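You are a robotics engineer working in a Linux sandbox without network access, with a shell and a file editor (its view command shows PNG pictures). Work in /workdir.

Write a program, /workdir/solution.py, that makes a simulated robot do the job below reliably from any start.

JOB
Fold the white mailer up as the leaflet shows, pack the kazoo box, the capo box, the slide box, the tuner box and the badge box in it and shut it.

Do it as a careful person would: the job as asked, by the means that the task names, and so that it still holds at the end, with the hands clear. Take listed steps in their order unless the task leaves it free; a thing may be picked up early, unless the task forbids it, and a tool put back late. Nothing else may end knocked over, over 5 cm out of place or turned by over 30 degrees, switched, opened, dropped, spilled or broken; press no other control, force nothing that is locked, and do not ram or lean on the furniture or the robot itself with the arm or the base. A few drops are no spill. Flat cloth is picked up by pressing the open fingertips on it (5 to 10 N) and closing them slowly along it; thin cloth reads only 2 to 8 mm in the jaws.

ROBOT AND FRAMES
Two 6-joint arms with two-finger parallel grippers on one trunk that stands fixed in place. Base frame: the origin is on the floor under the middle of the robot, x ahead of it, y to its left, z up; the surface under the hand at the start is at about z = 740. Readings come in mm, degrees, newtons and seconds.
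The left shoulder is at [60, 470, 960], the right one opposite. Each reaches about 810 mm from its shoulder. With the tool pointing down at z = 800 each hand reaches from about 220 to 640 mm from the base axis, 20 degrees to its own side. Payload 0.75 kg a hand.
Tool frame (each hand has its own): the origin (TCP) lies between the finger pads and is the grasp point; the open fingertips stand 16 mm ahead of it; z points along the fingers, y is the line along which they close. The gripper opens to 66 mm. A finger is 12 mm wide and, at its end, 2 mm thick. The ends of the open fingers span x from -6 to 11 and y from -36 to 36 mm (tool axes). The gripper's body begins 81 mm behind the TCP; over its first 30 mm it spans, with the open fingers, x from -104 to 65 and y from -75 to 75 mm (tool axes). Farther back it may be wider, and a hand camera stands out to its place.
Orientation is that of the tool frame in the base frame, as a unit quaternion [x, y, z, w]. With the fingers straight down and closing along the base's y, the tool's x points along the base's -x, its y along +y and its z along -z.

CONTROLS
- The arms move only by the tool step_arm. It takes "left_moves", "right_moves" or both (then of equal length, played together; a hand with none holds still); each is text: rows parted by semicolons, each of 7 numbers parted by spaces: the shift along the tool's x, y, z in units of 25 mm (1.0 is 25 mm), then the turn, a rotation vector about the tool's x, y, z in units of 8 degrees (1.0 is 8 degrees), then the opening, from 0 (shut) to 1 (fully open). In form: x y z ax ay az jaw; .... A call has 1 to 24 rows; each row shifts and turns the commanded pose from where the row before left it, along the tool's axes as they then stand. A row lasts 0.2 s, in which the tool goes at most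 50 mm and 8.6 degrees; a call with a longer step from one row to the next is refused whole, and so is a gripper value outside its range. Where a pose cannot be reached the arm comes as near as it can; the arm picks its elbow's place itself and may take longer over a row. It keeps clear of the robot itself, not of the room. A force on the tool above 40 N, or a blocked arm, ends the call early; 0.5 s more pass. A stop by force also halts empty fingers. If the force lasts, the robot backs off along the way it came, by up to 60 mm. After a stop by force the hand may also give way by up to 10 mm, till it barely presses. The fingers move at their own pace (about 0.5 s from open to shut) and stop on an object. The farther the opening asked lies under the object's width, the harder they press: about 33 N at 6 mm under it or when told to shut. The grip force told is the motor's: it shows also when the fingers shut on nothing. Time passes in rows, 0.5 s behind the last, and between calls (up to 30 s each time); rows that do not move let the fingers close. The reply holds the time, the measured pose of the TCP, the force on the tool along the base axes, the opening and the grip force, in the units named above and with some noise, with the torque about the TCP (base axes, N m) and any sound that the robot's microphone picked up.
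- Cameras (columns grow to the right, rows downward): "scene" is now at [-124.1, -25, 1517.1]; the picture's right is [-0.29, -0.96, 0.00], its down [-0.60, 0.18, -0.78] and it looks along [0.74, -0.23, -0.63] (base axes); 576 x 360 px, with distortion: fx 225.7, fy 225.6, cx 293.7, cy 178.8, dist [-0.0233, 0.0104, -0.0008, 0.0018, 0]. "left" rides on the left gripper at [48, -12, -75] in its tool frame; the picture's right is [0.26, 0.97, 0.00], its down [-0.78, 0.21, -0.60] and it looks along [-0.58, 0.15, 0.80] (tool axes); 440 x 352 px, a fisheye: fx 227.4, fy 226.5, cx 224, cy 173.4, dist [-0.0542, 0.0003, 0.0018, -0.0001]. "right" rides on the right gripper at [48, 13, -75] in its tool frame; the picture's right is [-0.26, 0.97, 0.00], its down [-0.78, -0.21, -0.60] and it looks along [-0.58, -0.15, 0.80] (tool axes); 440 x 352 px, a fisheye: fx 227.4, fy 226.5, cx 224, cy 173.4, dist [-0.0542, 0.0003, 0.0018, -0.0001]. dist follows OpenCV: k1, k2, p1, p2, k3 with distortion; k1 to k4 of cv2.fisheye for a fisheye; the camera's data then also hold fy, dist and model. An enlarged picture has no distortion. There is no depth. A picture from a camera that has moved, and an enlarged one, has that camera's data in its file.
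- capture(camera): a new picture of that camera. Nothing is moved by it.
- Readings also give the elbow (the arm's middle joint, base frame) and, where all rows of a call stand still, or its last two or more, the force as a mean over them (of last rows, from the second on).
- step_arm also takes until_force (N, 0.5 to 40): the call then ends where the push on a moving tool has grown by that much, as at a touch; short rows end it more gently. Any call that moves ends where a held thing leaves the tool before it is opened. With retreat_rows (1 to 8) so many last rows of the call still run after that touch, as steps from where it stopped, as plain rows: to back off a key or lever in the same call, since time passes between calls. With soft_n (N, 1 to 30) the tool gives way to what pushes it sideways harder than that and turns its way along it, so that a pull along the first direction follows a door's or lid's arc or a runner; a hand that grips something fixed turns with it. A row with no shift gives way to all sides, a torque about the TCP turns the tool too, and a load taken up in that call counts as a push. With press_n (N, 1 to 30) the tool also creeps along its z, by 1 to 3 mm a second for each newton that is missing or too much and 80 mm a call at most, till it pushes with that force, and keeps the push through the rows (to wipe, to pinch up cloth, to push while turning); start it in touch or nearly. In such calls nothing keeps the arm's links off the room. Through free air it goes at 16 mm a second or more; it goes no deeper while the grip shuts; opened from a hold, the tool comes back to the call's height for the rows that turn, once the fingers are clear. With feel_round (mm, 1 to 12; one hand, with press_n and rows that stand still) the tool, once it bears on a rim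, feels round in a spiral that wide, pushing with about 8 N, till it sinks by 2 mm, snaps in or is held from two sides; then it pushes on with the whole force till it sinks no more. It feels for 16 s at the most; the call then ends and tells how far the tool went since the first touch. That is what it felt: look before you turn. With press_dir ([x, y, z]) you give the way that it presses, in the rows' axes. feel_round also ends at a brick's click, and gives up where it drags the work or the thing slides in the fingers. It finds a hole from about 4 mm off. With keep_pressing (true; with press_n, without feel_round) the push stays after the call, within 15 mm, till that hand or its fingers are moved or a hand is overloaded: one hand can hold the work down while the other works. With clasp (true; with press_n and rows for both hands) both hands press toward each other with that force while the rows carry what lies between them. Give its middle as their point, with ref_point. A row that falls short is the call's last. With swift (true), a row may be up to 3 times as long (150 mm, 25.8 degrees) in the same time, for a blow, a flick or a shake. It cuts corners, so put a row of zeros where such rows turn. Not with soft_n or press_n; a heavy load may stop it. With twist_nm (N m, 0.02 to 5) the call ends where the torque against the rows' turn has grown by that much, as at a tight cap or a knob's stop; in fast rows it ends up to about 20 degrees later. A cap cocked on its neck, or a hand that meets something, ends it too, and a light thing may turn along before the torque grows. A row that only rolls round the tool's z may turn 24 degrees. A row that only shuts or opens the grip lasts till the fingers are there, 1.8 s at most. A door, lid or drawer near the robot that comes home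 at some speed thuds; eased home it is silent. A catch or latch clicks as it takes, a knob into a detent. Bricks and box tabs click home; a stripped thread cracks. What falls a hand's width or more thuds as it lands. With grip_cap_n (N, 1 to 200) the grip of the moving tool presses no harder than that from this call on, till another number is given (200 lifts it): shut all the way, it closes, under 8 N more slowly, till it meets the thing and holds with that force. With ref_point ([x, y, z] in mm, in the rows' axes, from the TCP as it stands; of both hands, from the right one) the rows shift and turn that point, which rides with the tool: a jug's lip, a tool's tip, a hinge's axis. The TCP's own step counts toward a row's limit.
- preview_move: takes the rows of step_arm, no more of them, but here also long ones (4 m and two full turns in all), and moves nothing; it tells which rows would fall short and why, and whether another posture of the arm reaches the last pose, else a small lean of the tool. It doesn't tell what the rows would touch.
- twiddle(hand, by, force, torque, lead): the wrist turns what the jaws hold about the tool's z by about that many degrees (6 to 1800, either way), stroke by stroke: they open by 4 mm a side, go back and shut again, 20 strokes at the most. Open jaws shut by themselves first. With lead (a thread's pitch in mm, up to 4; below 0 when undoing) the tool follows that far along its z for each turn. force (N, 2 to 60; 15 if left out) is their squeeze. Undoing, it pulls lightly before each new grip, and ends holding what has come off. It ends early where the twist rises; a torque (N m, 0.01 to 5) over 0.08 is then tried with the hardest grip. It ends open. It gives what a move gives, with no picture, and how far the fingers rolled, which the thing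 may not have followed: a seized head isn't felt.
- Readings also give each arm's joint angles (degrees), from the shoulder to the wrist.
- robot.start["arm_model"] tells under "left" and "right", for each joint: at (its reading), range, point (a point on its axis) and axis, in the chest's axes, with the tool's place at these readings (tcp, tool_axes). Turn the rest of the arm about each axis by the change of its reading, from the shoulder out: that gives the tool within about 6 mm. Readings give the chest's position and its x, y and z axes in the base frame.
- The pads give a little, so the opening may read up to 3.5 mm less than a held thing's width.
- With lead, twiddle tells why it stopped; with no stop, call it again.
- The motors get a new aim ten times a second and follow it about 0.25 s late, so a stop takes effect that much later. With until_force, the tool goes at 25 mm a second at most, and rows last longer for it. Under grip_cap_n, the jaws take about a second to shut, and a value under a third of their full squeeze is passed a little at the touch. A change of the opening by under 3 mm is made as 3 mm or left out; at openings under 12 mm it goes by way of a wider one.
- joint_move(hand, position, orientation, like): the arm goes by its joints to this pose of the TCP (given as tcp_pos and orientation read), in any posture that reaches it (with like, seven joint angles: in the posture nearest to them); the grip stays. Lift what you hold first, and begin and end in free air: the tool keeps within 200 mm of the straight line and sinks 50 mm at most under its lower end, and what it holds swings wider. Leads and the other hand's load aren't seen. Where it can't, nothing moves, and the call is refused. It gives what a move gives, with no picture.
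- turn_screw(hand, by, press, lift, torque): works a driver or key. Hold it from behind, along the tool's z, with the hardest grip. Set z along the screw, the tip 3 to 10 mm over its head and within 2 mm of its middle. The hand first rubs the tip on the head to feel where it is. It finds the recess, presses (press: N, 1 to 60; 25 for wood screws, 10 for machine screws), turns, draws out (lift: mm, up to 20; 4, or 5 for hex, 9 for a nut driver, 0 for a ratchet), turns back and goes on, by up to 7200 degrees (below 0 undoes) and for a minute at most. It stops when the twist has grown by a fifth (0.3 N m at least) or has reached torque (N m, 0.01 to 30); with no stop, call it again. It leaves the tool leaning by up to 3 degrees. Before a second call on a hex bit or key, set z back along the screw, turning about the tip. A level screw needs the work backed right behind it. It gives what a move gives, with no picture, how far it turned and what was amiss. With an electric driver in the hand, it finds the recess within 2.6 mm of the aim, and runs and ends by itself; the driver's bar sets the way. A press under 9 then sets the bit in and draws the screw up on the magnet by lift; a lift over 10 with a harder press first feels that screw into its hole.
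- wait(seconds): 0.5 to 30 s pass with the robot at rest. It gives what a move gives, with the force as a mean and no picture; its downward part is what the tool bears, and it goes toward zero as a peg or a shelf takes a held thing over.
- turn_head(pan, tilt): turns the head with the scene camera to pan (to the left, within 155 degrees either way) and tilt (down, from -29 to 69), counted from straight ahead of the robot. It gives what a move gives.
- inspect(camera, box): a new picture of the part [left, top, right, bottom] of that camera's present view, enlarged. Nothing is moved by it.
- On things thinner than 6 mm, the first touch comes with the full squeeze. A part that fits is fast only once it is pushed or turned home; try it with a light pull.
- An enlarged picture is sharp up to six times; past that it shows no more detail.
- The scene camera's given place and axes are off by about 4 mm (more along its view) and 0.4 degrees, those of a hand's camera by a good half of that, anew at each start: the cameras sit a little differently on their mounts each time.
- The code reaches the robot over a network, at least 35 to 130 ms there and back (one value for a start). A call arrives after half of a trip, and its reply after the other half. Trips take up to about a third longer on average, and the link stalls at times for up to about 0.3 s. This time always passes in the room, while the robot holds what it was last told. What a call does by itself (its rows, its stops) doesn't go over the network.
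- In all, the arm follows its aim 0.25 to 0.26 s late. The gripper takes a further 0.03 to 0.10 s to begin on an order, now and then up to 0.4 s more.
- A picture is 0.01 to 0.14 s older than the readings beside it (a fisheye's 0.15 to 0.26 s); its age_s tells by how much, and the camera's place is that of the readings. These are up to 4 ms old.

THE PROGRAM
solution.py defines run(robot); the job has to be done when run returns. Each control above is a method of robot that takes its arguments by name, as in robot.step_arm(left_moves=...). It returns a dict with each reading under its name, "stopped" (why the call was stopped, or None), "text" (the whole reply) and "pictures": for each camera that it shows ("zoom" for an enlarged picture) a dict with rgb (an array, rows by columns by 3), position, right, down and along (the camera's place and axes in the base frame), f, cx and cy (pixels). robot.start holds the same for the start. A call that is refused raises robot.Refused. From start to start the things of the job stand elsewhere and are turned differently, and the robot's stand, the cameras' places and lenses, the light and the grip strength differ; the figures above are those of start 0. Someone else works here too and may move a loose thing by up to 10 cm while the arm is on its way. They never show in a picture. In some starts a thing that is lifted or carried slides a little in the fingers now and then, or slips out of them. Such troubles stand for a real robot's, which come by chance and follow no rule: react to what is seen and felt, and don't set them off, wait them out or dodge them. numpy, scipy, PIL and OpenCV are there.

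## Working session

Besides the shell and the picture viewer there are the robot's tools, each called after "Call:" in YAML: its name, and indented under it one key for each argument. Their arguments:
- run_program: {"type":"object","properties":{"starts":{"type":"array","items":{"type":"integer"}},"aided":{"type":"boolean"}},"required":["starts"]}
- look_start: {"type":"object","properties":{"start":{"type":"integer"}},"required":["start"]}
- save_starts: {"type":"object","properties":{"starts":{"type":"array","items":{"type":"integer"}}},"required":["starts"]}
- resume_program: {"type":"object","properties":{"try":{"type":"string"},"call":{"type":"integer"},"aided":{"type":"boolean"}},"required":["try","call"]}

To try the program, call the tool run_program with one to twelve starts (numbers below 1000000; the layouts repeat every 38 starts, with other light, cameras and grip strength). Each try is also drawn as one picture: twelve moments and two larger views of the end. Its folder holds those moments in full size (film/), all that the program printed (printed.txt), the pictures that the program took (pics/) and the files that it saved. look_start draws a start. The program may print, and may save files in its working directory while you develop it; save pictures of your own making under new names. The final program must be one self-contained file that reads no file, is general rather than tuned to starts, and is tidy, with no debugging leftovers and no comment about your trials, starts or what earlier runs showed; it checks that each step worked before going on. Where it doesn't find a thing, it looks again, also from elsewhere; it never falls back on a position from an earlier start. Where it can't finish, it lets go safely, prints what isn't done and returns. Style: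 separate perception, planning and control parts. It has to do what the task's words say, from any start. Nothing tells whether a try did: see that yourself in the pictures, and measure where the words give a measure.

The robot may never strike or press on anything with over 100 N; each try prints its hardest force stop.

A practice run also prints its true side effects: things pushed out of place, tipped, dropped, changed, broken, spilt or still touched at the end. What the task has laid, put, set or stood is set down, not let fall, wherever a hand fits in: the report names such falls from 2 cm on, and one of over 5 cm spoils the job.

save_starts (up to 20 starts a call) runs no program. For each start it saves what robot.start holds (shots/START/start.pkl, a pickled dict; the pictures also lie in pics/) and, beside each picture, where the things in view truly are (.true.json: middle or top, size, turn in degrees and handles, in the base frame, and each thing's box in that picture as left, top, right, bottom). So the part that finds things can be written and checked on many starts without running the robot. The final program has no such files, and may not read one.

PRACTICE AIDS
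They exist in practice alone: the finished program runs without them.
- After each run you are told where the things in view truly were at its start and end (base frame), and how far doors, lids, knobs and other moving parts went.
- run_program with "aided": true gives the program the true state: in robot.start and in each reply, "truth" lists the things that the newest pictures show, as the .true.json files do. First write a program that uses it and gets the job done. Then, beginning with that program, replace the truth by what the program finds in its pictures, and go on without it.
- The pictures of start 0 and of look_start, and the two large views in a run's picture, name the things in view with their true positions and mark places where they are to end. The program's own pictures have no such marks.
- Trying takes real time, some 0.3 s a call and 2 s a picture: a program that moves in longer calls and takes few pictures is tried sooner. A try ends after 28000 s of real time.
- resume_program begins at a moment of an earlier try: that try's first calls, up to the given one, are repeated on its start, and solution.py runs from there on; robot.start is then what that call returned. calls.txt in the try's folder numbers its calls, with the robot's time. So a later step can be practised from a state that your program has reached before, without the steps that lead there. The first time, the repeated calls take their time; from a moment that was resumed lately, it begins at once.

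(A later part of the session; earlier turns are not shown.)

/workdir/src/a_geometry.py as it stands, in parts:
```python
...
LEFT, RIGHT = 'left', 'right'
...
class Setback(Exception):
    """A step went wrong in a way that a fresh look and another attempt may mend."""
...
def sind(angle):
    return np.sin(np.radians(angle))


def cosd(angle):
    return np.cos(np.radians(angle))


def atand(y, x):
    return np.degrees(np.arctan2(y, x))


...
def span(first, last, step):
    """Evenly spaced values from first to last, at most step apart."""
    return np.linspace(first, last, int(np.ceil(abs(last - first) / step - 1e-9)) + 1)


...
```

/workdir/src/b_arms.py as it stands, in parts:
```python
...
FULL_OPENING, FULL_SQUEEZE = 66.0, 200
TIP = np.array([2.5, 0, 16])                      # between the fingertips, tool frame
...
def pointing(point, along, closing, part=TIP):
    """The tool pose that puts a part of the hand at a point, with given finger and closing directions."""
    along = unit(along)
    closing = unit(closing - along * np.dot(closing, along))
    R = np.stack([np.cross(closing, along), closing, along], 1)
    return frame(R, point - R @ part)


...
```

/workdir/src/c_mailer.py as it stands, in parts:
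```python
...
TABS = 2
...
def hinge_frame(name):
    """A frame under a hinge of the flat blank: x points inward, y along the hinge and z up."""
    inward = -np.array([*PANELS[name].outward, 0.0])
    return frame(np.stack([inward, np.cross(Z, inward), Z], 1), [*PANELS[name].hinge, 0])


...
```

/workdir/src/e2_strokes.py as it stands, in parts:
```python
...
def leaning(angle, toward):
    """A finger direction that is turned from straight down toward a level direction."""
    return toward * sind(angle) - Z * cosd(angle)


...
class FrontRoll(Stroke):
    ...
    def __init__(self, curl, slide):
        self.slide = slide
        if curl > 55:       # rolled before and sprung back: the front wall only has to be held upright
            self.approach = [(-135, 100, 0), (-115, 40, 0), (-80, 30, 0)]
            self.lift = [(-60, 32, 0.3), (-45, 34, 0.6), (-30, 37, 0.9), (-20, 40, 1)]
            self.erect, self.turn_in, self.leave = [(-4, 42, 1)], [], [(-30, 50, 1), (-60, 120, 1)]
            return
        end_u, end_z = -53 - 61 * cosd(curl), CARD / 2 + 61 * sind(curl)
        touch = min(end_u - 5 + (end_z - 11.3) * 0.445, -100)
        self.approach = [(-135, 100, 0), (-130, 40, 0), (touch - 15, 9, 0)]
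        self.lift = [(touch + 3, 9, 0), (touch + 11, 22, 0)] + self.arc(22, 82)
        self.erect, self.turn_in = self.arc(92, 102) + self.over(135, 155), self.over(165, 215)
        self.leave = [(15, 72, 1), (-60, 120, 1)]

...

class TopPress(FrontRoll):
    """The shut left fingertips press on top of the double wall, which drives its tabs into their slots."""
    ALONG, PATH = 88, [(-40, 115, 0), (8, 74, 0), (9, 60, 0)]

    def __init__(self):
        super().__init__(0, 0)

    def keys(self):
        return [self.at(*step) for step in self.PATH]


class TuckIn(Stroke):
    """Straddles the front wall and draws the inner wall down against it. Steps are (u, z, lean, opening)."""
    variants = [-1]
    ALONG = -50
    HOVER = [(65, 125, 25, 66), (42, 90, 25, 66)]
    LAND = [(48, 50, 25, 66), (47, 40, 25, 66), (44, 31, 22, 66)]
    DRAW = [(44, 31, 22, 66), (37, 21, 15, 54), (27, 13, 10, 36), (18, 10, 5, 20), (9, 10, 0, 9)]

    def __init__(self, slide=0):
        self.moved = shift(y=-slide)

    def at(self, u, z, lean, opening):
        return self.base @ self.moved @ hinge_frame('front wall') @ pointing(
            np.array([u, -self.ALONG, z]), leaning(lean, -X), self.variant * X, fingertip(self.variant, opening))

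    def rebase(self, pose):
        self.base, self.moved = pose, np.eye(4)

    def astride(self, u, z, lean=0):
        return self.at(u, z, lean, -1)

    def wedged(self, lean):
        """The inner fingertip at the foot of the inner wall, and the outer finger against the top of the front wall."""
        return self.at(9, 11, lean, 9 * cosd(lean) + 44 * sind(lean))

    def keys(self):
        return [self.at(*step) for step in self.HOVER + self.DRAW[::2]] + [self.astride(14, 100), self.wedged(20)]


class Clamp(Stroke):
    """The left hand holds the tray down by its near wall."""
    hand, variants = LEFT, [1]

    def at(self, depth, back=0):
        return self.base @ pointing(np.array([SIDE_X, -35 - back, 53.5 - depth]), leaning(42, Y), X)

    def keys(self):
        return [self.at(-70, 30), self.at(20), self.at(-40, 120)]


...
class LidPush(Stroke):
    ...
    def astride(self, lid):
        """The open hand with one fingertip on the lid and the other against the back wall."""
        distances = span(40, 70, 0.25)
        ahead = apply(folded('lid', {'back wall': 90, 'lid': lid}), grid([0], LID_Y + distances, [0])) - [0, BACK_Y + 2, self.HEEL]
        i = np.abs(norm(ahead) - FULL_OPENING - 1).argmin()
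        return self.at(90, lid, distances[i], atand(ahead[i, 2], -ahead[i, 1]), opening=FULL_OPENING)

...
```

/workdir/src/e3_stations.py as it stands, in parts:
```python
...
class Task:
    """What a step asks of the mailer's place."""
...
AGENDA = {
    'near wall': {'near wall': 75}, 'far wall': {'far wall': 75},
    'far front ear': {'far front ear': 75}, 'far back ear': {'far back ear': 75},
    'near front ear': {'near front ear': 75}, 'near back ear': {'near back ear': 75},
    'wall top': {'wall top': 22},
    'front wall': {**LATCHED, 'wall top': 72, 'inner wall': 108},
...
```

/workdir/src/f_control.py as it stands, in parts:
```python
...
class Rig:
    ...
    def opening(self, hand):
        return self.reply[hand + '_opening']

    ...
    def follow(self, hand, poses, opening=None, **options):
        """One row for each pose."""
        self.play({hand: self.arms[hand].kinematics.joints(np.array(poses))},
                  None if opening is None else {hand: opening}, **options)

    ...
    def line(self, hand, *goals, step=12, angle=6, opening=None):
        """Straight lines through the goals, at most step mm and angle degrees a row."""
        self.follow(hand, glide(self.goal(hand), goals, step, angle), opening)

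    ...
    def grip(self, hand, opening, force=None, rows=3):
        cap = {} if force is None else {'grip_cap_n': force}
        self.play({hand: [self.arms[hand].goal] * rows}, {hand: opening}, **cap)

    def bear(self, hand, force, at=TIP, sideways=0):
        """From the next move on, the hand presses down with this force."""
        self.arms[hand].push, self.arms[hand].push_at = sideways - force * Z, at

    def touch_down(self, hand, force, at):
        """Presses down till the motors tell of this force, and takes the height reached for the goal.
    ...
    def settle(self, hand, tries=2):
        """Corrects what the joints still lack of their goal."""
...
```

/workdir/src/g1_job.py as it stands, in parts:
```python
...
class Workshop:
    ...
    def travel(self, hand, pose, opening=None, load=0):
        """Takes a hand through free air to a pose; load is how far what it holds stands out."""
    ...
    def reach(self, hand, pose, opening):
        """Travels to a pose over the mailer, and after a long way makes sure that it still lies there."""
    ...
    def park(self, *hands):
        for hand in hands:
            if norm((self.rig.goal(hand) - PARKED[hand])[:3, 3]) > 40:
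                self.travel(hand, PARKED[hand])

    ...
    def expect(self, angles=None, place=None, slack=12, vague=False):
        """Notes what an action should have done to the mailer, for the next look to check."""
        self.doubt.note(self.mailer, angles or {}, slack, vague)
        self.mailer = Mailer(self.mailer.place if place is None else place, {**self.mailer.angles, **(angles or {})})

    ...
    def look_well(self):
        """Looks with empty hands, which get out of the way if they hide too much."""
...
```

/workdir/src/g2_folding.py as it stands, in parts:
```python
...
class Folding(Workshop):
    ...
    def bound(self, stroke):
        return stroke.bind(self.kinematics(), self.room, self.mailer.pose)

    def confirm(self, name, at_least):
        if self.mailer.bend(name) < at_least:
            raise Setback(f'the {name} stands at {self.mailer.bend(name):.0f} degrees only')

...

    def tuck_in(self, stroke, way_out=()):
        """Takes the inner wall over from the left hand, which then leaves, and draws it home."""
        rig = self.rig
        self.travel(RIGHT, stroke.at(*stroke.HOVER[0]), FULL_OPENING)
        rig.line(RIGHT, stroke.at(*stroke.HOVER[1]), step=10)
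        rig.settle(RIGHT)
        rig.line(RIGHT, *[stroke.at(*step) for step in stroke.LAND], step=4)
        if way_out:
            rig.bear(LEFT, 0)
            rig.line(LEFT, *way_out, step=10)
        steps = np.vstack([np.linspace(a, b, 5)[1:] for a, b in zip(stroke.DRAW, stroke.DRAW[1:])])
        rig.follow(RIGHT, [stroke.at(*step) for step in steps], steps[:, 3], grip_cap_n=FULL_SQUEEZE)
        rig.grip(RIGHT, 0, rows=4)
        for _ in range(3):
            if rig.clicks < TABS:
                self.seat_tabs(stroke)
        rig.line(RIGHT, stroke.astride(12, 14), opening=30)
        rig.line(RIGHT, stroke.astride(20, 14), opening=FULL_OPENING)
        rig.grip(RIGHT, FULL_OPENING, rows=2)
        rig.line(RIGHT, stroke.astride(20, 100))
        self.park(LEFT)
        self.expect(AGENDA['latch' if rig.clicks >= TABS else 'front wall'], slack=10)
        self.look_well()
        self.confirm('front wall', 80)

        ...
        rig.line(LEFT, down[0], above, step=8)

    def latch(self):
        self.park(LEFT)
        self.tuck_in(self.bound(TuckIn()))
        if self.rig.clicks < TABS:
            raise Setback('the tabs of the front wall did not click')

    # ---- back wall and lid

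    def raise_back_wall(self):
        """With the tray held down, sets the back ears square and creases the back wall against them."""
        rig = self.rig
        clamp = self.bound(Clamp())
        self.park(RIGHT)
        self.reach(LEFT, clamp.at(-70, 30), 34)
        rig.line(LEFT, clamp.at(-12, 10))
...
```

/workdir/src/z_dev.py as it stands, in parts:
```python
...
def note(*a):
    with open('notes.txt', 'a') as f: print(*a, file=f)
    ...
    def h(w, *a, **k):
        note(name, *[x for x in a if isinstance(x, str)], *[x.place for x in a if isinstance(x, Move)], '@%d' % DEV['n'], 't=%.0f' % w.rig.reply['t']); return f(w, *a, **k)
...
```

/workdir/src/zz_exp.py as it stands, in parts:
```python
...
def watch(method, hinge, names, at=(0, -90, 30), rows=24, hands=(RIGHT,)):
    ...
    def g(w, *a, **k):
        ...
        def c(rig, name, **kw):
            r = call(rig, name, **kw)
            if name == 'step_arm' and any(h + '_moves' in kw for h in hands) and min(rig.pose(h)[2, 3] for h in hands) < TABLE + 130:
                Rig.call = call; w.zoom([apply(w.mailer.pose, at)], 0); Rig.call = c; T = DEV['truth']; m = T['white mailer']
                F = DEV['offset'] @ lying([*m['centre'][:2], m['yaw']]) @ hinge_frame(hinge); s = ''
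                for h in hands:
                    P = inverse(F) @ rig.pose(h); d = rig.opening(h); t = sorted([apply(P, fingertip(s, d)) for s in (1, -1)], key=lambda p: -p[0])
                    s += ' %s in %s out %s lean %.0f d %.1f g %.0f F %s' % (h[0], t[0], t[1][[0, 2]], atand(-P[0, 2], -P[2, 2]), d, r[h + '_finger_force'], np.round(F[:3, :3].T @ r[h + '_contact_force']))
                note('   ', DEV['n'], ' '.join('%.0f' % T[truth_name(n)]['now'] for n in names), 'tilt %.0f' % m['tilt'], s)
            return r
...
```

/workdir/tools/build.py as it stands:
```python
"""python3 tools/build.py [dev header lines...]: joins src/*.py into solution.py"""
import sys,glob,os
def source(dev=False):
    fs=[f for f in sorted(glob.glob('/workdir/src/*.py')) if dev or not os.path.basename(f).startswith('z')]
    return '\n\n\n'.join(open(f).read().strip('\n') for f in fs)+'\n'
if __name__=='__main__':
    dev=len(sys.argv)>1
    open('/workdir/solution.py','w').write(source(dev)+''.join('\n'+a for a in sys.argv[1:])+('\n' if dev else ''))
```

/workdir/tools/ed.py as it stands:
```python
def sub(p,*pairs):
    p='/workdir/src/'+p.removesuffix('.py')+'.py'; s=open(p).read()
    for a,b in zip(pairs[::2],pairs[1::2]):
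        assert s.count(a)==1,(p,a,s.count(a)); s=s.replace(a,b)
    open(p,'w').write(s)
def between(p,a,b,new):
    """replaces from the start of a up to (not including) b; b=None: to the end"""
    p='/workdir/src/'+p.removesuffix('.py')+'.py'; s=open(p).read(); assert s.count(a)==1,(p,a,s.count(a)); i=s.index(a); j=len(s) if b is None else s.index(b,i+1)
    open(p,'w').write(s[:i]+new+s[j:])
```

```bash
cd /workdir; cut -c1-170 runs/088_start11/notes.txt | head -26; echo; cut -c1-190 runs/089_start21/notes.txt | head -70
```

```text
resumed 082_start11 459
roll_front_wall @459 t=777
  look 474 (400,-203,187.8) FW=64 wt=17 iw=34 nw=75 nfe=81 nbe=74 fw=78 ffe=74 fbe=69 ERR [-0.5 -1.1 -0.4] {'wt': -5}
  look 481 (400,-201,187.6) FW=90 wt=19 iw=82 nw=84 nfe=90 fw=81 unclear ERR [-0.2 -0.1 -0.2] {'wt': -6, 'nfe': -15}
tuck_in @483 t=825
    485 89 19 84 tilt 0  r in [133.5 -89.8 125.6] out [109.5 134.1] lean 25 d 65.6 g 0 F [ 2. -7.  1.] l in [ 42.2 -72.8  58.1] out [42.2 58.1] lean -35 d 0.0 g 26 F [ 0.
    487 88 19 86 tilt 0  r in [113.8 -37.2 125.9] out [ 69.1 145.1] lean 25 d 65.6 g 0 F [ 4. -8. -0.] l in [ 42.  -73.2  57.4] out [42.  57.4] lean -35 d 0.0 g 24 F [-0.
    489 87 19 88 tilt 0  r in [ 88.6  14.6 125.2] out [ 31.1 151.3] lean 25 d 65.6 g 0 F [  4. -10.   1.] l in [ 41.7 -73.3  56.3] out [41.7 56.4] lean -35 d 0.0 g 25 F [
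    491 87 19 89 tilt 0  r in [ 66.   51.2 123.9] out [  5.6 151.9] lean 25 d 65.6 g 0 F [ 6. -9. -1.] l in [ 41.4 -73.5  55.8] out [41.4 55.9] lean -35 d 0.0 g 25 F [-1.
    493 87 19 90 tilt 0  r in [47.5 53.2 96.5] out [-12.8 124.7] lean 25 d 65.6 g 0 F [  4. -11.   0.] l in [ 41.5 -73.7  55.2] out [41.4 55.2] lean -35 d 0.0 g 25 F [-0.
    495 87 19 90 tilt 0  r in [43.1 53.  88.9] out [-17.3 117.1] lean 25 d 65.6 g 0 F [ 4. -9.  2.] l in [ 41.2 -74.   54.7] out [41.2 54.8] lean -35 d 0.0 g 25 F [-1.  0
    497 87 19 91 tilt 0  r in [41.  53.4 89. ] out [-19.4 117.1] lean 25 d 65.6 g 0 F [-3.  6. -4.] l in [ 41.2 -74.   54.6] out [41.1 54.6] lean -35 d 0.0 g 25 F [-2. -0
    499 87 19 91 tilt 0  r in [41.  50.8 88.7] out [-19.4 116.7] lean 25 d 65.6 g 0 F [-5. 11. -3.] l in [ 41.2 -74.2  54.4] out [41.2 54.4] lean -35 d 0.0 g 25 F [-2. -2
    501 87 19 92 tilt 0  r in [44.5 50.2 74.8] out [-15.9 102.9] lean 25 d 65.6 g 0 F [-1.  2.  4.] l in [ 42.  -74.4  54.1] out [41.9 54.1] lean -35 d 0.0 g 25 F [-1. -1
    503 87 19 92 tilt 0  r in [46.  51.3 60.9] out [-14.4  89. ] lean 25 d 65.6 g 0 F [-2.  1.  3.] l in [ 41.6 -74.2  53.8] out [41.6 53.8] lean -35 d 0.0 g 25 F [-1. -1
    505 87 19 93 tilt 0  r in [48.6 51.3 45.5] out [-11.8  73.6] lean 25 d 65.6 g 0 F [-0.  0.  3.] l in [ 41.6 -73.4  53.2] out [41.6 53.2] lean -34 d 0.0 g 25 F [-2. -1
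    507 89 18 104 tilt 0  r in [47.  50.5 35.8] out [-14.   62.1] lean 23 d 65.5 g 0 F [ 5. -9.  4.] l in [ 41.4 -77.2  46.1] out [41.4 46.1] lean -34 d 0.0 g 25 F [6. 2.
    509 89 18 106 tilt 0  r in [46.2 51.  34.1] out [-15.3  59.6] lean 22 d 65.6 g 0 F [ 6. -9.  5.] l in [ 40.7 -76.9  45.2] out [40.7 45.2] lean -34 d 0.0 g 25 F [4. 1.
    511 71 14 81 tilt 0  r in [43.1 52.7 32.1] out [-17.8  57.6] lean 22 d 65.7 g 0 F [ 5. -6.  3.] l in [ 42.3 -78.3  69.5] out [42.1 69.5] lean -33 d 0.0 g 25 F [14.  8
    513 54 10 61 tilt 0  r in [28.7 56.1 32.2] out [-31.4  57.6] lean 22 d 65.7 g 0 F [ 5. -5.  2.] l in [  6.7 -80.7  88.6] out [ 6.5 88.6] lean -33 d 0.0 g 25 F [13.  7
    515 51 9 56 tilt 0  r in [24.2 55.6 32.1] out [-35.5  57.5] lean 22 d 65.6 g 0 F [ 4. -5.  2.] l in [-28.1 -91.1 109.5] out [-28.4 109.6] lean -33 d 0.0 g 26 F [ 8.  
    517 51 9 56 tilt 0  r in [24.2 55.7 31.9] out [-35.5  57.3] lean 22 d 65.6 g 0 F [ 4. -4.  2.] l in [-43.4 -95.2 120.3] out [-43.7 120.3] lean -32 d 0.0 g 25 F [11.  
    519 40 9 57 tilt 0  r in [ 2.9 54.7 21.9] out [-48.8  36.4] lean 15 d 54.2 g 0 F [ 7. -8.  3.] l in [-60.8 -94.6 120.1] out [-61.  120.1] lean -32 d 0.0 g 25 F [10.  
    521 35 13 57 tilt 0  r in [-16.7  49.8  21.3] out [-51.7  28.2] lean 11 d 35.6 g 6 F [-5.  5.  2.] l in [-67.1 -98.1 120.4] out [-67.3 120.4] lean -32 d 0.0 g 25 F [-
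    524 33 15 57 tilt 0  r in [-25.8  47.7  20.1] out [-50.8  22.8] lean 6 d 24.7 g 16 F [ 7. -7.  9.] l in [-72.2 -97.5 120.7] out [-72.5 120.7] lean -32 d 0.0 g 26 F [-
    526 30 20 57 tilt 0  r in [-30.1  47.7  20.8] out [-50.4  21. ] lean 1 d 19.6 g 32 F [11. -9. 12.] l in [-74.8 -95.6 120.7] out [-75.  120.7] lean -33 d 0.0 g 25 F [-

resumed 082_start21 412
roll_front_wall @412 t=716
  look 427 (395,-216,185.1) FW=58 wt=51 iw=8 nw=75 nfe=79 nbe=72 fw=76 ffe=79 fbe=74 
  look 434 (396,-214,185.0) FW=90 wt=70 iw=29 nw=92 nfe=90 fw=89 ffe=114 unclear ERR [ 0.7  0.4 -0.2] {'ffe': -26}
tuck_in @435 t=765
    437 89 73 29 tilt 0  r in [132.  -90.6 123.2] out [107.8 131.9] lean 25 d 65.7 g 0 F [ 2. -9.  0.] l in [ 41.1 -75.1  54.9] out [41.1 54.9] lean -35 d 0.0 g 23 F [8. 2. 9.]
    439 89 74 29 tilt 0  r in [111.8 -37.2 123.4] out [ 67.1 143. ] lean 25 d 65.7 g 0 F [ 3. -9. -1.] l in [ 40.9 -75.2  54.7] out [40.9 54.7] lean -35 d 0.0 g 23 F [7. 2. 9.]
    441 89 75 29 tilt 0  r in [ 88.   14.8 123.3] out [ 30.6 149.9] lean 25 d 65.7 g 0 F [  4. -10.  -1.] l in [ 40.8 -75.4  54.4] out [40.8 54.4] lean -35 d 0.0 g 23 F [6. 2. 9.]
    443 89 75 29 tilt 0  r in [ 64.6  51.5 123.3] out [  4.  151.2] lean 25 d 65.7 g 0 F [  5. -11.  -0.] l in [ 40.8 -75.4  54.3] out [40.7 54.3] lean -35 d 0.0 g 23 F [5. 2. 9.]
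    445 89 75 29 tilt 0  r in [47.  52.9 95.5] out [-13.3 123.8] lean 25 d 65.7 g 0 F [  6. -10.   2.] l in [ 40.7 -75.5  54.2] out [40.7 54.2] lean -35 d 0.0 g 23 F [5. 1. 9.]
    447 89 75 29 tilt 0  r in [42.4 52.5 88.4] out [-18.  116.7] lean 25 d 65.7 g 0 F [ 6. -9.  1.] l in [ 40.7 -75.5  54.2] out [40.7 54.2] lean -35 d 0.0 g 23 F [5. 1. 8.]
    449 89 76 29 tilt 0  r in [41.7 52.3 87.9] out [-18.8 115.9] lean 25 d 65.7 g 0 F [ 1. -1. -5.] l in [ 40.7 -75.6  54. ] out [40.6 54. ] lean -35 d 0.0 g 22 F [4. 1. 9.]
    451 89 76 29 tilt 0  r in [41.4 52.  89. ] out [-19.1 117.1] lean 25 d 65.7 g 0 F [-1.  0. -6.] l in [ 40.7 -75.6  54. ] out [40.6 54. ] lean -35 d 0.0 g 22 F [4. 1. 8.]
    453 88 76 29 tilt 0  r in [42.9 53.8 75.7] out [-17.5 104.1] lean 25 d 65.7 g 0 F [-1.  1.  4.] l in [ 40.6 -75.6  54. ] out [40.6 54. ] lean -35 d 0.0 g 23 F [4. 0. 8.]
    455 88 76 29 tilt 0  r in [45.5 53.3 61.5] out [-14.9  89.8] lean 25 d 65.7 g 0 F [-2.  3.  4.] l in [ 40.5 -75.6  53.8] out [40.5 53.8] lean -35 d 0.0 g 23 F [4. 1. 9.]
    457 88 76 29 tilt 0  r in [46.5 54.4 47.7] out [-13.8  76.1] lean 25 d 65.7 g 0 F [-1.  1.  5.] l in [ 40.2 -75.6  53.5] out [40.1 53.5] lean -35 d 0.0 g 23 F [ 4. -0.  7.]
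    459 89 68 43 tilt 0  r in [45.9 54.7 44.3] out [-14.9  71.2] lean 24 d 65.5 g 0 F [  9. -13.  15.] l in [ 42.1 -78.1  50.7] out [42.1 50.7] lean -34 d 0.0 g 23 F [ 2. -0.  5.]
    461 89 63 52 tilt 0  r in [45.6 53.8 42. ] out [-15.6  68.1] lean 23 d 65.5 g 0 F [  8. -12.  13.] l in [ 43.1 -80.5  48.3] out [43.1 48.3] lean -34 d 0.0 g 23 F [2. 0. 4.]
    463 89 61 56 tilt 0  r in [44.5 53.7 40.4] out [-16.5  66.3] lean 23 d 65.3 g 0 F [ 4. -7. 11.] l in [ 22.1 -80.9  63.5] out [22.1 63.5] lean -33 d 0.0 g 22 F [15.  6. -3.]
    465 89 62 56 tilt 0  r in [44.4 53.6 39.5] out [-16.7  65.4] lean 23 d 65.3 g 0 F [ 3. -4. 10.] l in [ -8.1 -81.7  86. ] out [-8.1 86. ] lean -33 d 0.0 g 23 F [13.  4. -4.]
    467 89 63 56 tilt 0  r in [44.3 53.6 38.9] out [-16.7  64.7] lean 23 d 65.3 g 0 F [ 2. -5.  9.] l in [-41.4 -82.4 107.5] out [-41.5 107.5] lean -33 d 0.0 g 24 F [12.  4. -3.]
    469 89 63 56 tilt 0  r in [44.2 53.6 38.3] out [-16.8  64.2] lean 23 d 65.3 g 0 F [ 2. -3.  8.] l in [-57.  -83.5 118.9] out [-57.1 118.9] lean -33 d 0.0 g 23 F [11.  5. -3.]
    471 87 79 54 tilt 0  r in [42.8 52.  24.7] out [-10.2  39.3] lean 15 d 54.0 g 0 F [ 7. -9.  4.] l in [-56.8 -82.4 118.9] out [-56.8 118.9] lean -33 d 0.0 g 23 F [10.  4. -4.]
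    473 90 92 58 tilt 0  r in [29.9 52.  17.8] out [-4.6 24.2] lean 11 d 34.1 g 2 F [  6. -10.   6.] l in [-55.8 -82.4 119.1] out [-55.8 119.1] lean -33 d 0.0 g 23 F [ 9.  4. -2.]
    475 89 87 77 tilt 0  r in [19.2 52.7 18.7] out [-2.7 20.9] lean 6 d 21.0 g 7 F [  8. -12.  11.] l in [-59.  -81.2 119.6] out [-59.  119.6] lean -33 d 0.0 g 22 F [ 8.  3. -3.]
    477 90 70 107 tilt 0  r in [ 8.8 51.6 19.2] out [-2.9 19.3] lean 0 d 10.7 g 9 F [  8. -11.  12.] l in [-59.6 -84.5 120.2] out [-59.6 120.2] lean -33 d 0.0 g 23 F [ 7.  4. -3.]
    479 90 68 112 tilt 0  r in [ 7.  51.5 19. ] out [-2.1 19.1] lean 0 d 8.1 g 33 F [ 10. -10.  11.] l in [-59.6 -84.6 120.5] out [-59.6 120.5] lean -33 d 0.0 g 23 F [ 7.  3. -4.]
    481 88 67 88 tilt 0  r in [27.9 51.2 12.7] out [-2.9 12.6] lean -0 d 29.8 g 1 F [-8. 13. -4.] l in [-62.2 -80.8 120.8] out [-62.3 120.8] lean -33 d 0.0 g 23 F [ 6.  3. -3.]
    483 88 68 88 tilt 0  r in [27.6 50.3 13. ] out [-3.2 13.1] lean 0 d 29.8 g 1 F [  9. -12.   3.] l in [-57.9 -85.6 121. ] out [-57.9 121. ] lean -33 d 0.0 g 23 F [ 7.  3. -2.]
    485 88 68 88 tilt 0  r in [27.7 51.2 11.5] out [-3.  11.5] lean -0 d 29.8 g 0 F [ 4. -5.  5.] l in [-61.  -79.7 121.3] out [-61.  121.3] lean -33 d 0.0 g 22 F [ 5.  3. -1.]
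    487 90 70 110 tilt 0  r in [ 7.6 49.6 10. ] out [-1.6 10. ] lean 0 d 8.2 g 30 F [ 2. -4.  6.] l in [-67.6 -81.8 121.8] out [-67.7 121.8] lean -33 d 0.0 g 23 F [ 5.  3. -3.]
    489 90 70 110 tilt 0  r in [ 7.6 49.6 10. ] out [-1.6 10. ] lean 0 d 8.2 g 30 F [ 2. -3.  5.] l in [-67.6 -81.8 121.9] out [-67.6 121.9] lean -33 d 0.0 g 23 F [ 5.  2. -3.]
    491 90 70 110 tilt 0  r in [ 7.6 50.  10.1] out [-2.2 10.1] lean 0 d 8.8 g 9 F [  8. -11.   2.] l in [-62.6 -83.1 122.1] out [-62.7 122.1] lean -33 d 0.0 g 23 F [ 6.  2. -3.]
    493 90 75 105 tilt 1  r in [ 7.8 49.6 10.5] out [-3.1 12. ] lean 8 d 10.0 g 8 F [-7. 11. -3.] l in [-59.7 -84.3 122.7] out [-59.7 122.7] lean -33 d 0.0 g 22 F [ 4.  2. -2.]
    495 90 76 104 tilt 2  r in [ 7.3 50.5 12.6] out [-8.2 17. ] lean 16 d 15.1 g 10 F [-6. 10. -1.] l in [-59.5 -84.3 123.1] out [-59.5 123.1] lean -33 d 0.0 g 23 F [ 4.  2. -2.]
    497 90 77 103 tilt 3  r in [ 7.1 50.2 14.3] out [-10.6  20.7] lean 20 d 17.8 g 11 F [-6. 11. -1.] l in [-59.5 -84.2 123.6] out [-59.5 123.6] lean -34 d 0.0 g 23 F [ 4.  3. -3.]
  look 498 (398,-212,184.3) wt=77 iw=103 nw=89 ffe=90 unclear ERR [1.2 0.2 0.2] {'FW': -11, 'wt': 5} tilt 3
    501 90 77 103 tilt 3  r in [ 7.4 49.9 14.7] out [-10.5  21.2] lean 20 d 18.0 g 8 F [-5.  6. -2.] l in [-38.7 -87.4 115.8] out [-38.7 115.8] lean -33 d 0.0 g 23 F [-8. -4.  2.]
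    503 90 77 103 tilt 3  r in [ 7.5 49.8 15. ] out [-10.4  21.5] lean 20 d 18.0 g 7 F [-5.  7. -2.] l in [-15.6 -85.8  94.6] out [-15.6  94.6] lean -33 d 0.0 g 23 F [-11.  -4.   1.]
    505 90 77 103 tilt 3  r in [ 7.4 49.9 15. ] out [-10.4  21.6] lean 20 d 18.0 g 7 F [-4.  5. -1.] l in [  8.6 -86.1  75.3] out [ 8.6 75.3] lean -33 d 0.0 g 23 F [-13.  -5.   1.]
    507 90 77 103 tilt 3  r in [ 7.4 49.9 15.1] out [-10.4  21.6] lean 20 d 17.9 g 7 F [-3.  6. -2.] l in [  9.5 -85.4  75.9] out [ 9.5 75.8] lean -33 d 0.0 g 22 F [12.  6. -2.]
    509 90 77 103 tilt 3  r in [ 7.5 49.8 15.2] out [-10.3  21.7] lean 20 d 17.9 g 7 F [-3.  5. -2.] l in [  8.8 -87.4  73.9] out [ 8.8 73.8] lean -33 d 0.0 g 23 F [13.  6. -3.]
    511 90 77 103 tilt 3  r in [ 8.  50.5 15.3] out [-10.   21.8] lean 20 d 18.1 g 8 F [-2.  5. -4.] l in [  6.7 -86.3  66.8] out [ 6.7 66.8] lean -33 d 0.0 g 23 F [-12.  -4.   8.]
    513 90 77 103 tilt 2  r in [ 8.  51.  15.1] out [-10.3  21.7] lean 20 d 18.4 g 9 F [-2.  4. -4.] l in [  6.8 -85.9  65.6] out [ 6.8 65.6] lean -33 d 0.0 g 23 F [-14.  -5.   8.]
    515 90 77 103 tilt 3  r in [ 7.6 50.2 14.8] out [-12.1  22. ] lean 20 d 20.0 g 10 F [-0. -0. -4.] l in [  4.1 -88.2  59.2] out [ 4.1 59.2] lean -33 d 0.0 g 22 F [-1.  0.  9.]
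    517 90 77 103 tilt 3  r in [ 7.6 50.3 14.9] out [-12.1  22.1] lean 20 d 20.0 g 10 F [-0. -1. -4.] l in [  4.3 -88.1  59.1] out [ 4.3 59.1] lean -33 d 0.0 g 23 F [ 4.  1. 17.]
    519 90 77 103 tilt 3  r in [ 8.  50.3 14.8] out [-11.8  21.9] lean 20 d 20.0 g 9 F [ 0.  0. -5.] l in [  4.4 -88.   59.1] out [ 4.4 59.1] lean -33 d 0.0 g 23 F [ 9.  3. 24.]
    521 90 77 103 tilt 3  r in [ 7.7 50.2 14.9] out [-12.1  22.1] lean 20 d 20.1 g 10 F [-0. -0. -4.] l in [  4.3 -88.3  59. ] out [ 4.3 59. ] lean -33 d 0.0 g 23 F [ 4.  1. 28.]
    523 90 77 103 tilt 3  r in [ 7.6 50.8 15.8] out [-10.3  22.5] lean 20 d 18.1 g 6 F [-3.  4. -2.] l in [  2.  -89.2  65.8] out [ 2.  65.8] lean -32 d 0.0 g 23 F [ 3.  1. -6.]
    525 90 77 103 tilt 3  r in [ 7.6 50.8 16. ] out [-10.3  22.6] lean 20 d 18.1 g 6 F [-2.  4. -3.] l in [-18.2 -86.   91.1] out [-18.2  91.1] lean -33 d 0.0 g 22 F [13.  5. -3.]
    527 90 77 103 tilt 3  r in [ 7.7 50.6 16.1] out [-10.1  22.7] lean 20 d 17.9 g 6 F [-1.  3. -1.] l in [-41.8 -85.7 111.7] out [-41.8 111.7] lean -33 d 0.0 g 23 F [12.  5. -1.]
    529 90 77 102 tilt 0  r in [28.8 48.  13.6] out [-2.2 13.8] lean 0 d 30.0 g 1 F [  8. -10.   2.] l in [-43.  -85.  112.2] out [-43.1 112.2] lean -33 d 0.0 g 23 F [ 5.  2. -3.]
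    531 90 77 102 tilt 0  r in [25.7 48.9  9.6] out [-5.2  9.7] lean 0 d 29.9 g 0 F [  9. -11.   2.] l in [-42.8 -84.9 112.7] out [-42.9 112.7] lean -33 d 0.0 g 23 F [ 5.  1. -3.]
    533 90 77 102 tilt 0  r in [27.5 47.4  7.7] out [-3.4  7.5] lean -0 d 29.9 g 0 F [-8. 12. -5.] l in [-42.7 -84.8 113.2] out [-42.7 113.2] lean -33 d 0.0 g 23 F [ 4.  2. -4.]
    535 90 77 102 tilt 0  r in [26.8 48.2  9.6] out [-4.1  9.5] lean -0 d 29.9 g 0 F [ 3. -3. -6.] l in [-42.6 -84.7 113.5] out [-42.6 113.5] lean -33 d 0.0 g 23 F [ 4.  0. -4.]
    537 90 77 103 tilt 0  r in [ 7.8 49.5 11.3] out [-1.4 11.2] lean -0 d 8.2 g 33 F [ 1. -2.  1.] l in [-49.5 -84.  113.9] out [-49.5 113.9] lean -33 d 0.0 g 23 F [ 4.  1. -4.]
    539 90 77 103 tilt 0  r in [ 7.6 48.9 11.8] out [-1.6 11.8] lean -0 d 8.2 g 34 F [ 1. -0. -0.] l in [-49.7 -85.1 114.3] out [-49.7 114.3] lean -33 d 0.0 g 23 F [ 4.  2. -3.]
    541 90 77 103 tilt 0  r in [ 7.7 49.2 11.1] out [-2.1 11.2] lean 0 d 8.8 g 9 F [  8. -10.   2.] l in [-44.6 -85.4 114.8] out [-44.6 114.8] lean -33 d 0.0 g 23 F [ 4.  3. -3.]
    543 90 78 102 tilt 1  r in [ 7.9 49.3 11.6] out [-2.9 13.2] lean 8 d 9.9 g 8 F [-7. 12. -3.] l in [-42.5 -85.6 115.5] out [-42.5 115.5] lean -33 d 0.0 g 23 F [ 3.  1. -3.]
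    545 90 79 102 tilt 2  r in [ 8.3 49.5 14.6] out [-6.8 18.9] lean 16 d 14.7 g 10 F [-6.  8. -1.] l in [-41.6 -86.5 115.7] out [-41.6 115.7] lean -33 d 0.0 g 23 F [ 5.  1. -2.]
heard 546 click, click
    547 90 79 101 tilt 3  r in [ 8.1 49.5 14.8] out [-9.6 21.3] lean 20 d 17.8 g 8 F [-6. 11. -1.] l in [-41.5 -86.6 116. ] out [-41.5 116. ] lean -33 d 0.0 g 22 F [ 3.  2. -3.]
  look 548 (401,-212,185.3) wt=79 iw=101  tilt 3
    551 90 79 101 tilt 3  r in [ 8.3 49.4 15.1] out [-9.4 21.7] lean 20 d 17.9 g 9 F [-5. 10. -2.] l in [-41.1 -82.6 116.5] out [-41.1 116.5] lean -33 d 0.0 g 23 F [-11.  -5.   0.]
    553 90 79 101 tilt 3  r in [ 8.4 50.3 15.2] out [-9.3 21.8] lean 20 d 17.9 g 9 F [-5.  9. -2.] l in [-17.2 -82.1  95.5] out [-17.2  95.5] lean -33 d 0.0 g 23 F [-10.  -4.   1.]
    555 90 79 101 tilt 3  r in [ 8.5 50.4 15.6] out [-9.2 22.2] lean 20 d 17.9 g 9 F [-5.  8. -3.] l in [  7.2 -83.5  74.2] out [ 7.2 74.2] lean -33 d 0.0 g 23 F [-12.  -5.   0.]
    557 90 79 101 tilt 3  r in [ 8.7 49.5 15.7] out [-9.  22.3] lean 20 d 17.9 g 9 F [-4.  6. -4.] l in [ 11.2 -84.6  69.2] out [11.2 69.2] lean -34 d 0.0 g 22 F [-13.  -5.   5.]
    559 90 79 101 tilt 3  r in [ 8.2 49.8 15.6] out [-9.4 22.1] lean 20 d 17.8 g 9 F [-3.  8. -5.] l in [ 11.4 -84.1  69.5] out [11.4 69.5] lean -34 d 0.0 g 23 F [-9. -3.  7.]
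    561 90 79 101 tilt 3  r in [ 8.3 49.7 15.7] out [-9.3 22.2] lean 20 d 17.8 g 9 F [-2.  7. -3.] l in [ -5.9 -82.7  83.6] out [-5.9 83.6] lean -33 d 0.0 g 23 F [14.  6. -3.]
    563 90 79 101 tilt 3  r in [ 8.3 49.6 16. ] out [-9.3 22.5] lean 20 d 17.8 g 9 F [-2.  6. -2.] l in [-28.7 -83.1 103.8] out [-28.7 103.8] lean -33 d 0.0 g 23 F [13.  5. -4.]
```

```bash
cd /workdir; cat src/e3_stations.py; grep -n "TIP\b\|def fingertip" -A1 src/b_arms.py | head -30; grep -n "def pointing" -A8 src/a_geometry.py src/b_arms.py src/e1_room.py; cat tools/ed.py
```

```text
# ======================================================================================================
# Planning: where the mailer has to lie for each step
# ======================================================================================================

@dataclass
class Crease:
    """How a panel is folded by straddling its hinge."""
    panel: str
    length: float
    enough: float           # rest angle to reach
    overbend: float         # angle to which it is pushed for that
    squeeze: float          # N on the edge while lifting
    first_lean: float = 33
    lean: float = 52
    widest_pin: float = 14

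    def gain(self, angle):
        """By how much a stroke raises the rest angle."""
        return np.interp(angle, [0, 20, 45, self.enough + 5], [13, 16, 20, 2])


CREASES = {crease.panel: crease for crease in (
    [Crease(f'{side} wall', SIDE_LENGTH, 70, 155, 12.5) for side in SIDES]
    + [Crease(f'{side} wing', WING_LENGTH, 86, 172, 7.5) for side in SIDES]
    + [Crease('flap', FLAP_LENGTH, 66, 140, 11), Crease('wall top', 56, 18, 0, 7.5, 45, 45, 5.5)])}
EAR_FOLDED, EAR_SQUARE, BACK_WALL_CREASED, LID_STUCK, LID_SHUT, FLAP_TUCKED = 60, 86, 18, 70, 86, 70
SLIDES = (0, 45, 90)
FOOTING = np.array([(-85, -75, 0), (85, -75, 0), (-60, 110, 0), (60, 110, 0.0)])


def roll_strokes(angles, slide):
    grip = WallGrip('near', 55, min(angles['near wall'] - 3, 75), [np.eye(4), shift(y=-slide)], 92)
    grip.variants = [(1, 25)]
    return [grip, FrontRoll(angles['wall top'] + angles['inner wall'], slide), TuckIn(slide)]


@dataclass
class Task:
    """What a step asks of the mailer's place."""
    ways: list              # alternatives, each a list of strokes
    footing: np.ndarray = field(default_factory=lambda: FOOTING)    # points that need the table under them

    def way_merits(self, arms, room, places):
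        poses = lying(places)
        return np.array([np.min([stroke.merits(arms, room, poses).max(1) for stroke in way], 0) - 0.5 * i
                         for i, way in enumerate(self.ways)])

    def leeway(self, arms, room, places, angles):
        """The leeway of hands and card at each place."""
        leeway = np.minimum(card_leeway(room, places, angles), room.inset(apply(lying(places), self.footing)).min(1) / 2)
        hopeful = leeway > -5
        leeway[~hopeful] = -50
        if hopeful.any():
            leeway[hopeful] = np.minimum(leeway[hopeful], self.way_merits(arms, room, places[hopeful]).max(0))
        return leeway


def card_leeway(room, places, angles):
    rims = shell(angles, rims_only=True)
    return in_batches(lambda some: room.clearance(apply(lying(some), rims)).min(1), places) / 2


def folding_task(name, angles):
    crease, now = CREASES[name], angles[name]
    stages = [now] + [angle for angle in (30, 55, 74) if now + 5 < angle < crease.enough + 4]
    fingers = grid([-crease.length - 8 if now < Straddle.FLAT else 0, 40], (-10, 10), [0])
    return Task([[Straddle(crease, angle) for angle in stages]], np.vstack([FOOTING, apply(hinge_frame(name), fingers)]))


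def task_for(step, angles):
    if step in CREASES:
        return folding_task(step, angles)
    if step.endswith('ear'):
        return Task([[EarRoll(*step.split()[:2], angles)]])
    if step == 'front wall':
        return Task([roll_strokes(angles, slide) for slide in SLIDES])
    if step == 'latch':
        return Task([[TuckIn(), TopPress()]])
    if step == 'back wall':
        return Task([[Clamp(), LidLift(angles)] + [EarFlatten(side, 70) for side in SIDES]])
    return Task([[Packing()] if step == 'packing' else [LidPush(), FlapTuck()]])


LATCHED = {'front wall': 90, 'wall top': 80, 'inner wall': 100, 'near wall': 89, 'far wall': 89,
           'near front ear': 90, 'far front ear': 90}
# The steps in their order, with the angles at which each leaves the card.
AGENDA = {
    'near wall': {'near wall': 75}, 'far wall': {'far wall': 75},
    'far front ear': {'far front ear': 75}, 'far back ear': {'far back ear': 75},
    'near front ear': {'near front ear': 75}, 'near back ear': {'near back ear': 75},
    'wall top': {'wall top': 22},
    'front wall': {**LATCHED, 'wall top': 72, 'inner wall': 108},
    'latch': LATCHED,
    'far wing': {'far wing': 90}, 'near wing': {'near wing': 90}, 'flap': {'flap': 70},
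    'back wall': {'back wall': 30, 'flap': 66, 'near back ear': 90, 'far back ear': 90},
    'packing': {},
    'lid': {'back wall': 89, 'lid': 92, 'flap': 88}}
LID_PARTS = ('far wing', 'near wing', 'flap')
# Steps of one stage may be taken in any order.
STAGE = {step: stage for step in AGENDA for stage in ('near wall', 'far wall', 'ear', 'wing') if step.endswith(stage)}
STAGE['far wall'] = 'near wall'


@dataclass
class Move:
    worth: float
    leeway: float
    place: np.ndarray
    stroke: Stroke


class StationPlanner:
    """Chooses places for the mailer that suit a step, and as many of the following steps as may be."""
    PLACES = grid(span(290, 560, 15), span(-510, -90, 15), span(154, 214, 6))
    ENOUGH, GOOD = 1.0, 6.0
    WELL_IN_VIEW = -380

    def __init__(self, arms, survey):
        self.arms, self.tables = arms, {}
        self.full_room, self.cleared_room = Room(survey), Room(survey, BOARD_HEIGHT)

    def room(self, step):
        return self.cleared_room if step in ('packing', 'lid') else self.full_room

    def leeway(self, step, places, angles):
        return task_for(step, angles).leeway(self.arms, self.room(step), places, angles)

    def suits(self, step, mailer):
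        return self.leeway(step, mailer.place[None], mailer.angles)[0]

    def outlook(self, step, angles):
        """For every place, how many of the following steps could be done there too."""
        angles, count, still = dict(angles), 0, 1.0
        for name in list(AGENDA)[list(AGENDA).index(step):]:
            if name != step:
                if name not in self.tables:
                    self.tables[name] = self.leeway(name, self.PLACES, angles)
                still = np.minimum(still, np.clip(self.tables[name] / self.GOOD, 0, 1))
                count = count + still
            angles.update(AGENDA[name])
        return count

    @staticmethod
    def routes(room, mailer, goal, stopovers):
        """The freest ways to the goal, straight or by one of the stopovers, each with what it lacks of room."""
        detours = norm((stopovers - mailer.place) * [1, 1, 3]) + norm((stopovers - goal) * [1, 1, 3])
        middles = np.vstack([(mailer.place + goal) / 2, stopovers[np.argsort(detours)[:360:3]]])
        ways = np.concatenate([np.linspace(mailer.place, middles, 6, axis=1), np.linspace(middles, goal, 6, axis=1)[:, 1:]], 1)
        leeway = card_leeway(room, ways.reshape(-1, 3), mailer.angles).reshape(len(ways), -1)
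        lack = np.minimum(leeway.min(1) - min(leeway[0, 0] - 1.5, leeway[0, -1] - 1, 1), 0)
        return [(ways[i], lack[i]) for i in np.argsort(-lack, kind='stable')[:12]]

    def mover(self, room, mailer, route):
        """A bound stroke that takes the mailer along a route, and its leeway."""
        moves = inverse(mailer.pose) @ lying(route)
        strokes = [WallGrip(side, y, min(mailer.angles[f'{side} wall'] + 10, 89), moves)
                   for y in (15, -15, 45, -45) for side in SIDES if mailer.angles[f'{side} wall'] > 55]
        card = cKDTree(shell(mailer.angles))
        strokes = [stroke for stroke in strokes if stroke.keeps_off(card)] or [Drag(moves)]
        merits = [stroke.merits(self.arms, room, mailer.pose[None]).max() - 0.3 * i for i, stroke in enumerate(strokes)]
        return strokes[np.argmax(merits)].bind(self.arms, room, mailer.pose), max(merits)

    def choose(self, steps, mailer):
        """One of the steps, and the move that has to come before it, if any."""
        leeways = {step: self.suits(step, mailer) for step in steps}
        for step in sorted(steps, key=lambda step: mailer.angles.get(step, 0) < 5):
            if leeways[step] >= self.ENOUGH:
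                return step, None
        moves = {step: move for step in steps for move in [self.next_move(step, mailer)] if move}
        step = max(steps, key=leeways.get)
        if leeways[step] > -6 and all(move.leeway < leeways[step] + 2 for move in moves.values()):
            return step, None
        if not moves:
            raise Setback(f'there is no room to work on the {step}')
        return max(moves.items(), key=lambda pair: pair[1].worth)

    def next_move(self, step, mailer):
        """The best place for a step that the mailer can be taken to, or None."""
        room = self.room(step)
        can_turn = max(mailer.angles[f'{side} wall'] for side in SIDES) > 55
        places = self.PLACES if can_turn else np.unique(self.PLACES * [1, 1, 0] + Z * mailer.place[2], axis=0)
        leeway = self.leeway(step, places, mailer.angles)
        worth = 2 * np.minimum(leeway, self.GOOD) + 0.3 * leeway - 0.008 * norm((places - mailer.place) * [1, 1, 2])
        worth += 0.03 * np.minimum(places[:, 1] - self.WELL_IN_VIEW, 0) + (self.outlook(step, mailer.angles) if can_turn else 0)
        stopovers = places[card_leeway(room, places, mailer.angles) > 2]
        makeshift, least = None, -6
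        for i in np.argsort(-worth)[:15]:
            nearby = places[i] + (grid(span(-9, 9, 3), span(-9, 9, 4.5), span(-4, 4, 2) if can_turn else [0])
                                  if -8 < leeway[i] < self.GOOD else np.zeros((1, 3)))
            finer = self.leeway(step, nearby, mailer.angles)
            for route, lack in self.routes(room, mailer, nearby[finer.argmax()], stopovers) if finer.max() > least else []:
                stroke, merit = self.mover(room, mailer, route)
                tightest = min(merit, lack, finer.max())
                if tightest > least:
                    makeshift, least = Move(worth[i] + 2 * tightest, finer.max(), route[-1], stroke), tightest
                if tightest == 0:
                    return makeshift
        return makeshift
11:TIP = np.array([2.5, 0, 16])                      # between the fingertips, tool frame
12-TRUNK_FRONT = 184.0                               # the hands stay ahead of this
--
98:def pointing(point, along, closing, part=TIP):
99-    """The tool pose that puts a part of the hand at a point, with given finger and closing directions."""
--
106:def fingertip(side, opening):
107:    return TIP + Y * side * (opening / 2 + 0.5)
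108-
src/b_arms.py:98:def pointing(point, along, closing, part=TIP):
src/b_arms.py-99-    """The tool pose that puts a part of the hand at a point, with given finger and closing directions."""
src/b_arms.py-100-    along = unit(along)
src/b_arms.py-101-    closing = unit(closing - along * np.dot(closing, along))
src/b_arms.py-102-    R = np.stack([np.cross(closing, along), closing, along], 1)
src/b_arms.py-103-    return frame(R, point - R @ part)
src/b_arms.py-104-
src/b_arms.py-105-
src/b_arms.py-106-def fingertip(side, opening):
def sub(p,*pairs):
    p='/workdir/src/'+p.removesuffix('.py')+'.py'; s=open(p).read()
    for a,b in zip(pairs[::2],pairs[1::2]):
        assert s.count(a)==1,(p,a,s.count(a)); s=s.replace(a,b)
    open(p,'w').write(s)
def between(p,a,b,new):
    """replaces from the start of a up to (not including) b; b=None: to the end"""
    p='/workdir/src/'+p.removesuffix('.py')+'.py'; s=open(p).read(); assert s.count(a)==1,(p,a,s.count(a)); i=s.index(a); j=len(s) if b is None else s.index(b,i+1)
    open(p,'w').write(s[:i]+new+s[j:])
```

```bash
cd /workdir/tools; cat > /tmp/e.py <<'EOF'
from ed import *
between('e2_strokes','class TopPress(FrontRoll):','class TuckIn(Stroke):','')
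sub('e2_strokes',"""    LAND = [(48, 50, 25, 66), (47, 40, 25, 66), (44, 31, 22, 66)]
    DRAW = [(44, 31, 22, 66), (37, 21, 15, 54), (27, 13, 10, 36), (18, 10, 5, 20), (9, 10, 0, 9)]
""","""    LAND = [(42, 90, 25, 66), (44, 70, 25, 66), (45, 53, 25, 63), (43, 43, 25, 59), (38, 33, 24, 53), (33, 26, 22, 47)]
    DRAW = [(33, 26, 22, 47), (26, 19, 14, 34), (18, 15, 6, 21), (9, 14, 0, 9)]
""","""    def astride(self, u, z, lean=0):
        return self.at(u, z, lean, -1)
""","""    def astride(self, u, z):
        return self.at(u, z, 0, -1)

    def path(self, steps):
        \"\"\"The poses and openings for one row after the other.\"\"\"
        steps = np.vstack([np.linspace(a, b, 5)[1:] for a, b in zip(steps, steps[1:])])
        return [self.at(*step) for step in steps], steps[:, 3]
""","""        return self.at(9, 11, lean, 9 * cosd(lean) + 44 * sind(lean))
""","""        return self.at(9, 11, lean, 9 * cosd(lean) + 44 * sind(lean))
""","""class Clamp(Stroke):""","""class TopPress(Stroke):
    \"\"\"The shut fingertips press on top of the double wall, which drives its tabs home in their slots.\"\"\"
    variants = [(along, lean, sign) for lean in (0, 8) for along in (0, 40, -40) for sign in (1, -1)]

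    def at(self, z):
        along, lean, sign = self.variant
        return self.base @ hinge_frame('front wall') @ pointing(np.array([7, along, z]), leaning(lean, -X), sign * Y)

    def keys(self):
        return [self.at(120), self.at(52)]


class Clamp(Stroke):""","self.leave = [(15, 72, 1), (-60, 120, 1)]","self.leave = [(38, 64, 1), (15, 80, 1), (-60, 120, 1)]")
sub('e3_stations',"Task([[TuckIn(), TopPress()]])","Task([[TopPress()]])")
between('g2_folding','    def tuck_in(self','    # ---- back wall and lid','''    def tuck_in(self, stroke, way_out):
        """Takes the inner wall over from the left hand, which then leaves, and draws it against the front wall."""
        rig = self.rig
        self.travel(RIGHT, stroke.at(*stroke.HOVER[0]), FULL_OPENING)
        rig.line(RIGHT, stroke.at(*stroke.HOVER[1]), step=10)
        rig.settle(RIGHT)
        rig.bear(RIGHT, 5)
        rig.follow(RIGHT, *stroke.path(stroke.LAND), grip_cap_n=FULL_SQUEEZE)
        rig.bear(LEFT, 0)
        rig.line(LEFT, *way_out, step=10)
        rig.follow(RIGHT, *stroke.path(stroke.DRAW))
        rig.grip(RIGHT, 0, rows=4)
        rig.bear(RIGHT, 0)
        if rig.opening(RIGHT) > 14:
            raise Setback('the inner wall has slipped away')
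        for _ in range(3):
            if rig.clicks < TABS:
                self.enter_tabs(stroke)
        rig.line(RIGHT, stroke.astride(12, 14), opening=30)
        rig.line(RIGHT, stroke.astride(20, 14), opening=FULL_OPENING)
        rig.grip(RIGHT, FULL_OPENING, rows=2)
        rig.line(RIGHT, stroke.astride(20, 100))
        self.park(LEFT)
        self.expect(AGENDA['latch' if rig.clicks >= TABS else 'front wall'], slack=10)
        self.look_well()
        self.confirm('front wall', 80)

    def enter_tabs(self, stroke):
        """Leans the hand on the lightly held double wall, which rubs the inner wall down and its tabs into their slots."""
        rig = self.rig
        rig.line(RIGHT, stroke.astride(12, 14), opening=30)
        rig.line(RIGHT, stroke.astride(10, 11), step=2)
        rig.settle(RIGHT)
        rig.grip(RIGHT, 0, FULL_SQUEEZE, rows=6)
        rig.follow(RIGHT, [stroke.wedged(lean) for lean in (0, 0, 0, *span(0, 20, 2))], grip_cap_n=8)

    def latch(self):
        rig, stroke = self.rig, self.bound(TopPress())
        self.park(LEFT)
        self.reach(RIGHT, stroke.at(120), 0)
        rig.line(RIGHT, stroke.at(68))
        rig.settle(RIGHT)
        rig.line(RIGHT, stroke.at(58), step=3)
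        rig.touch_down(RIGHT, 30, TIP)
        rig.grip(RIGHT, 0, rows=2)
        rig.bear(RIGHT, 0)
        rig.line(RIGHT, stroke.at(120))
        self.expect(slack=4)
        self.look_well()
        if rig.clicks < TABS:
            raise Setback('the tabs of the front wall did not click')

''')
sub('zz_exp',"""                    s += ' %s in %s out %s lean %.0f d %.1f g %.0f F %s' % (h[0], t[0], t[1][[0, 2]], atand(-P[0, 2], -P[2, 2]), d, r[h + '_finger_force'], np.round(F[:3, :3].T @ r[h + '_contact_force']))
                note(""","""                    s += ' in %.0f,%.0f out %.0f,%.0f l%.0f d%.0f g%.0f F%.0f,%.0f' % (*t[0][[0, 2]], *t[1][[0, 2]], atand(-P[0, 2], -P[2, 2]), d, r[h + '_finger_force'], *(F[:3, :3].T @ r[h + '_contact_force'])[[0, 2]])
                if t[0][2] < 62: note(""","'tilt %.0f' % m['tilt'], s)","'t%.0f' % m['tilt'], s)")
EOF
PYTHONPATH=$PYTHONPATH:. python3 /tmp/e.py; cd ..; python3 tools/build.py "resumed('082_start11',459,'082_start21',412)" "only(2)" "DEV['stop']='far wing'" "watch('tuck_in','front wall',FRONT,rows=8)" "watch('latch','front wall',FRONT)"
```

```text
(no output)
```

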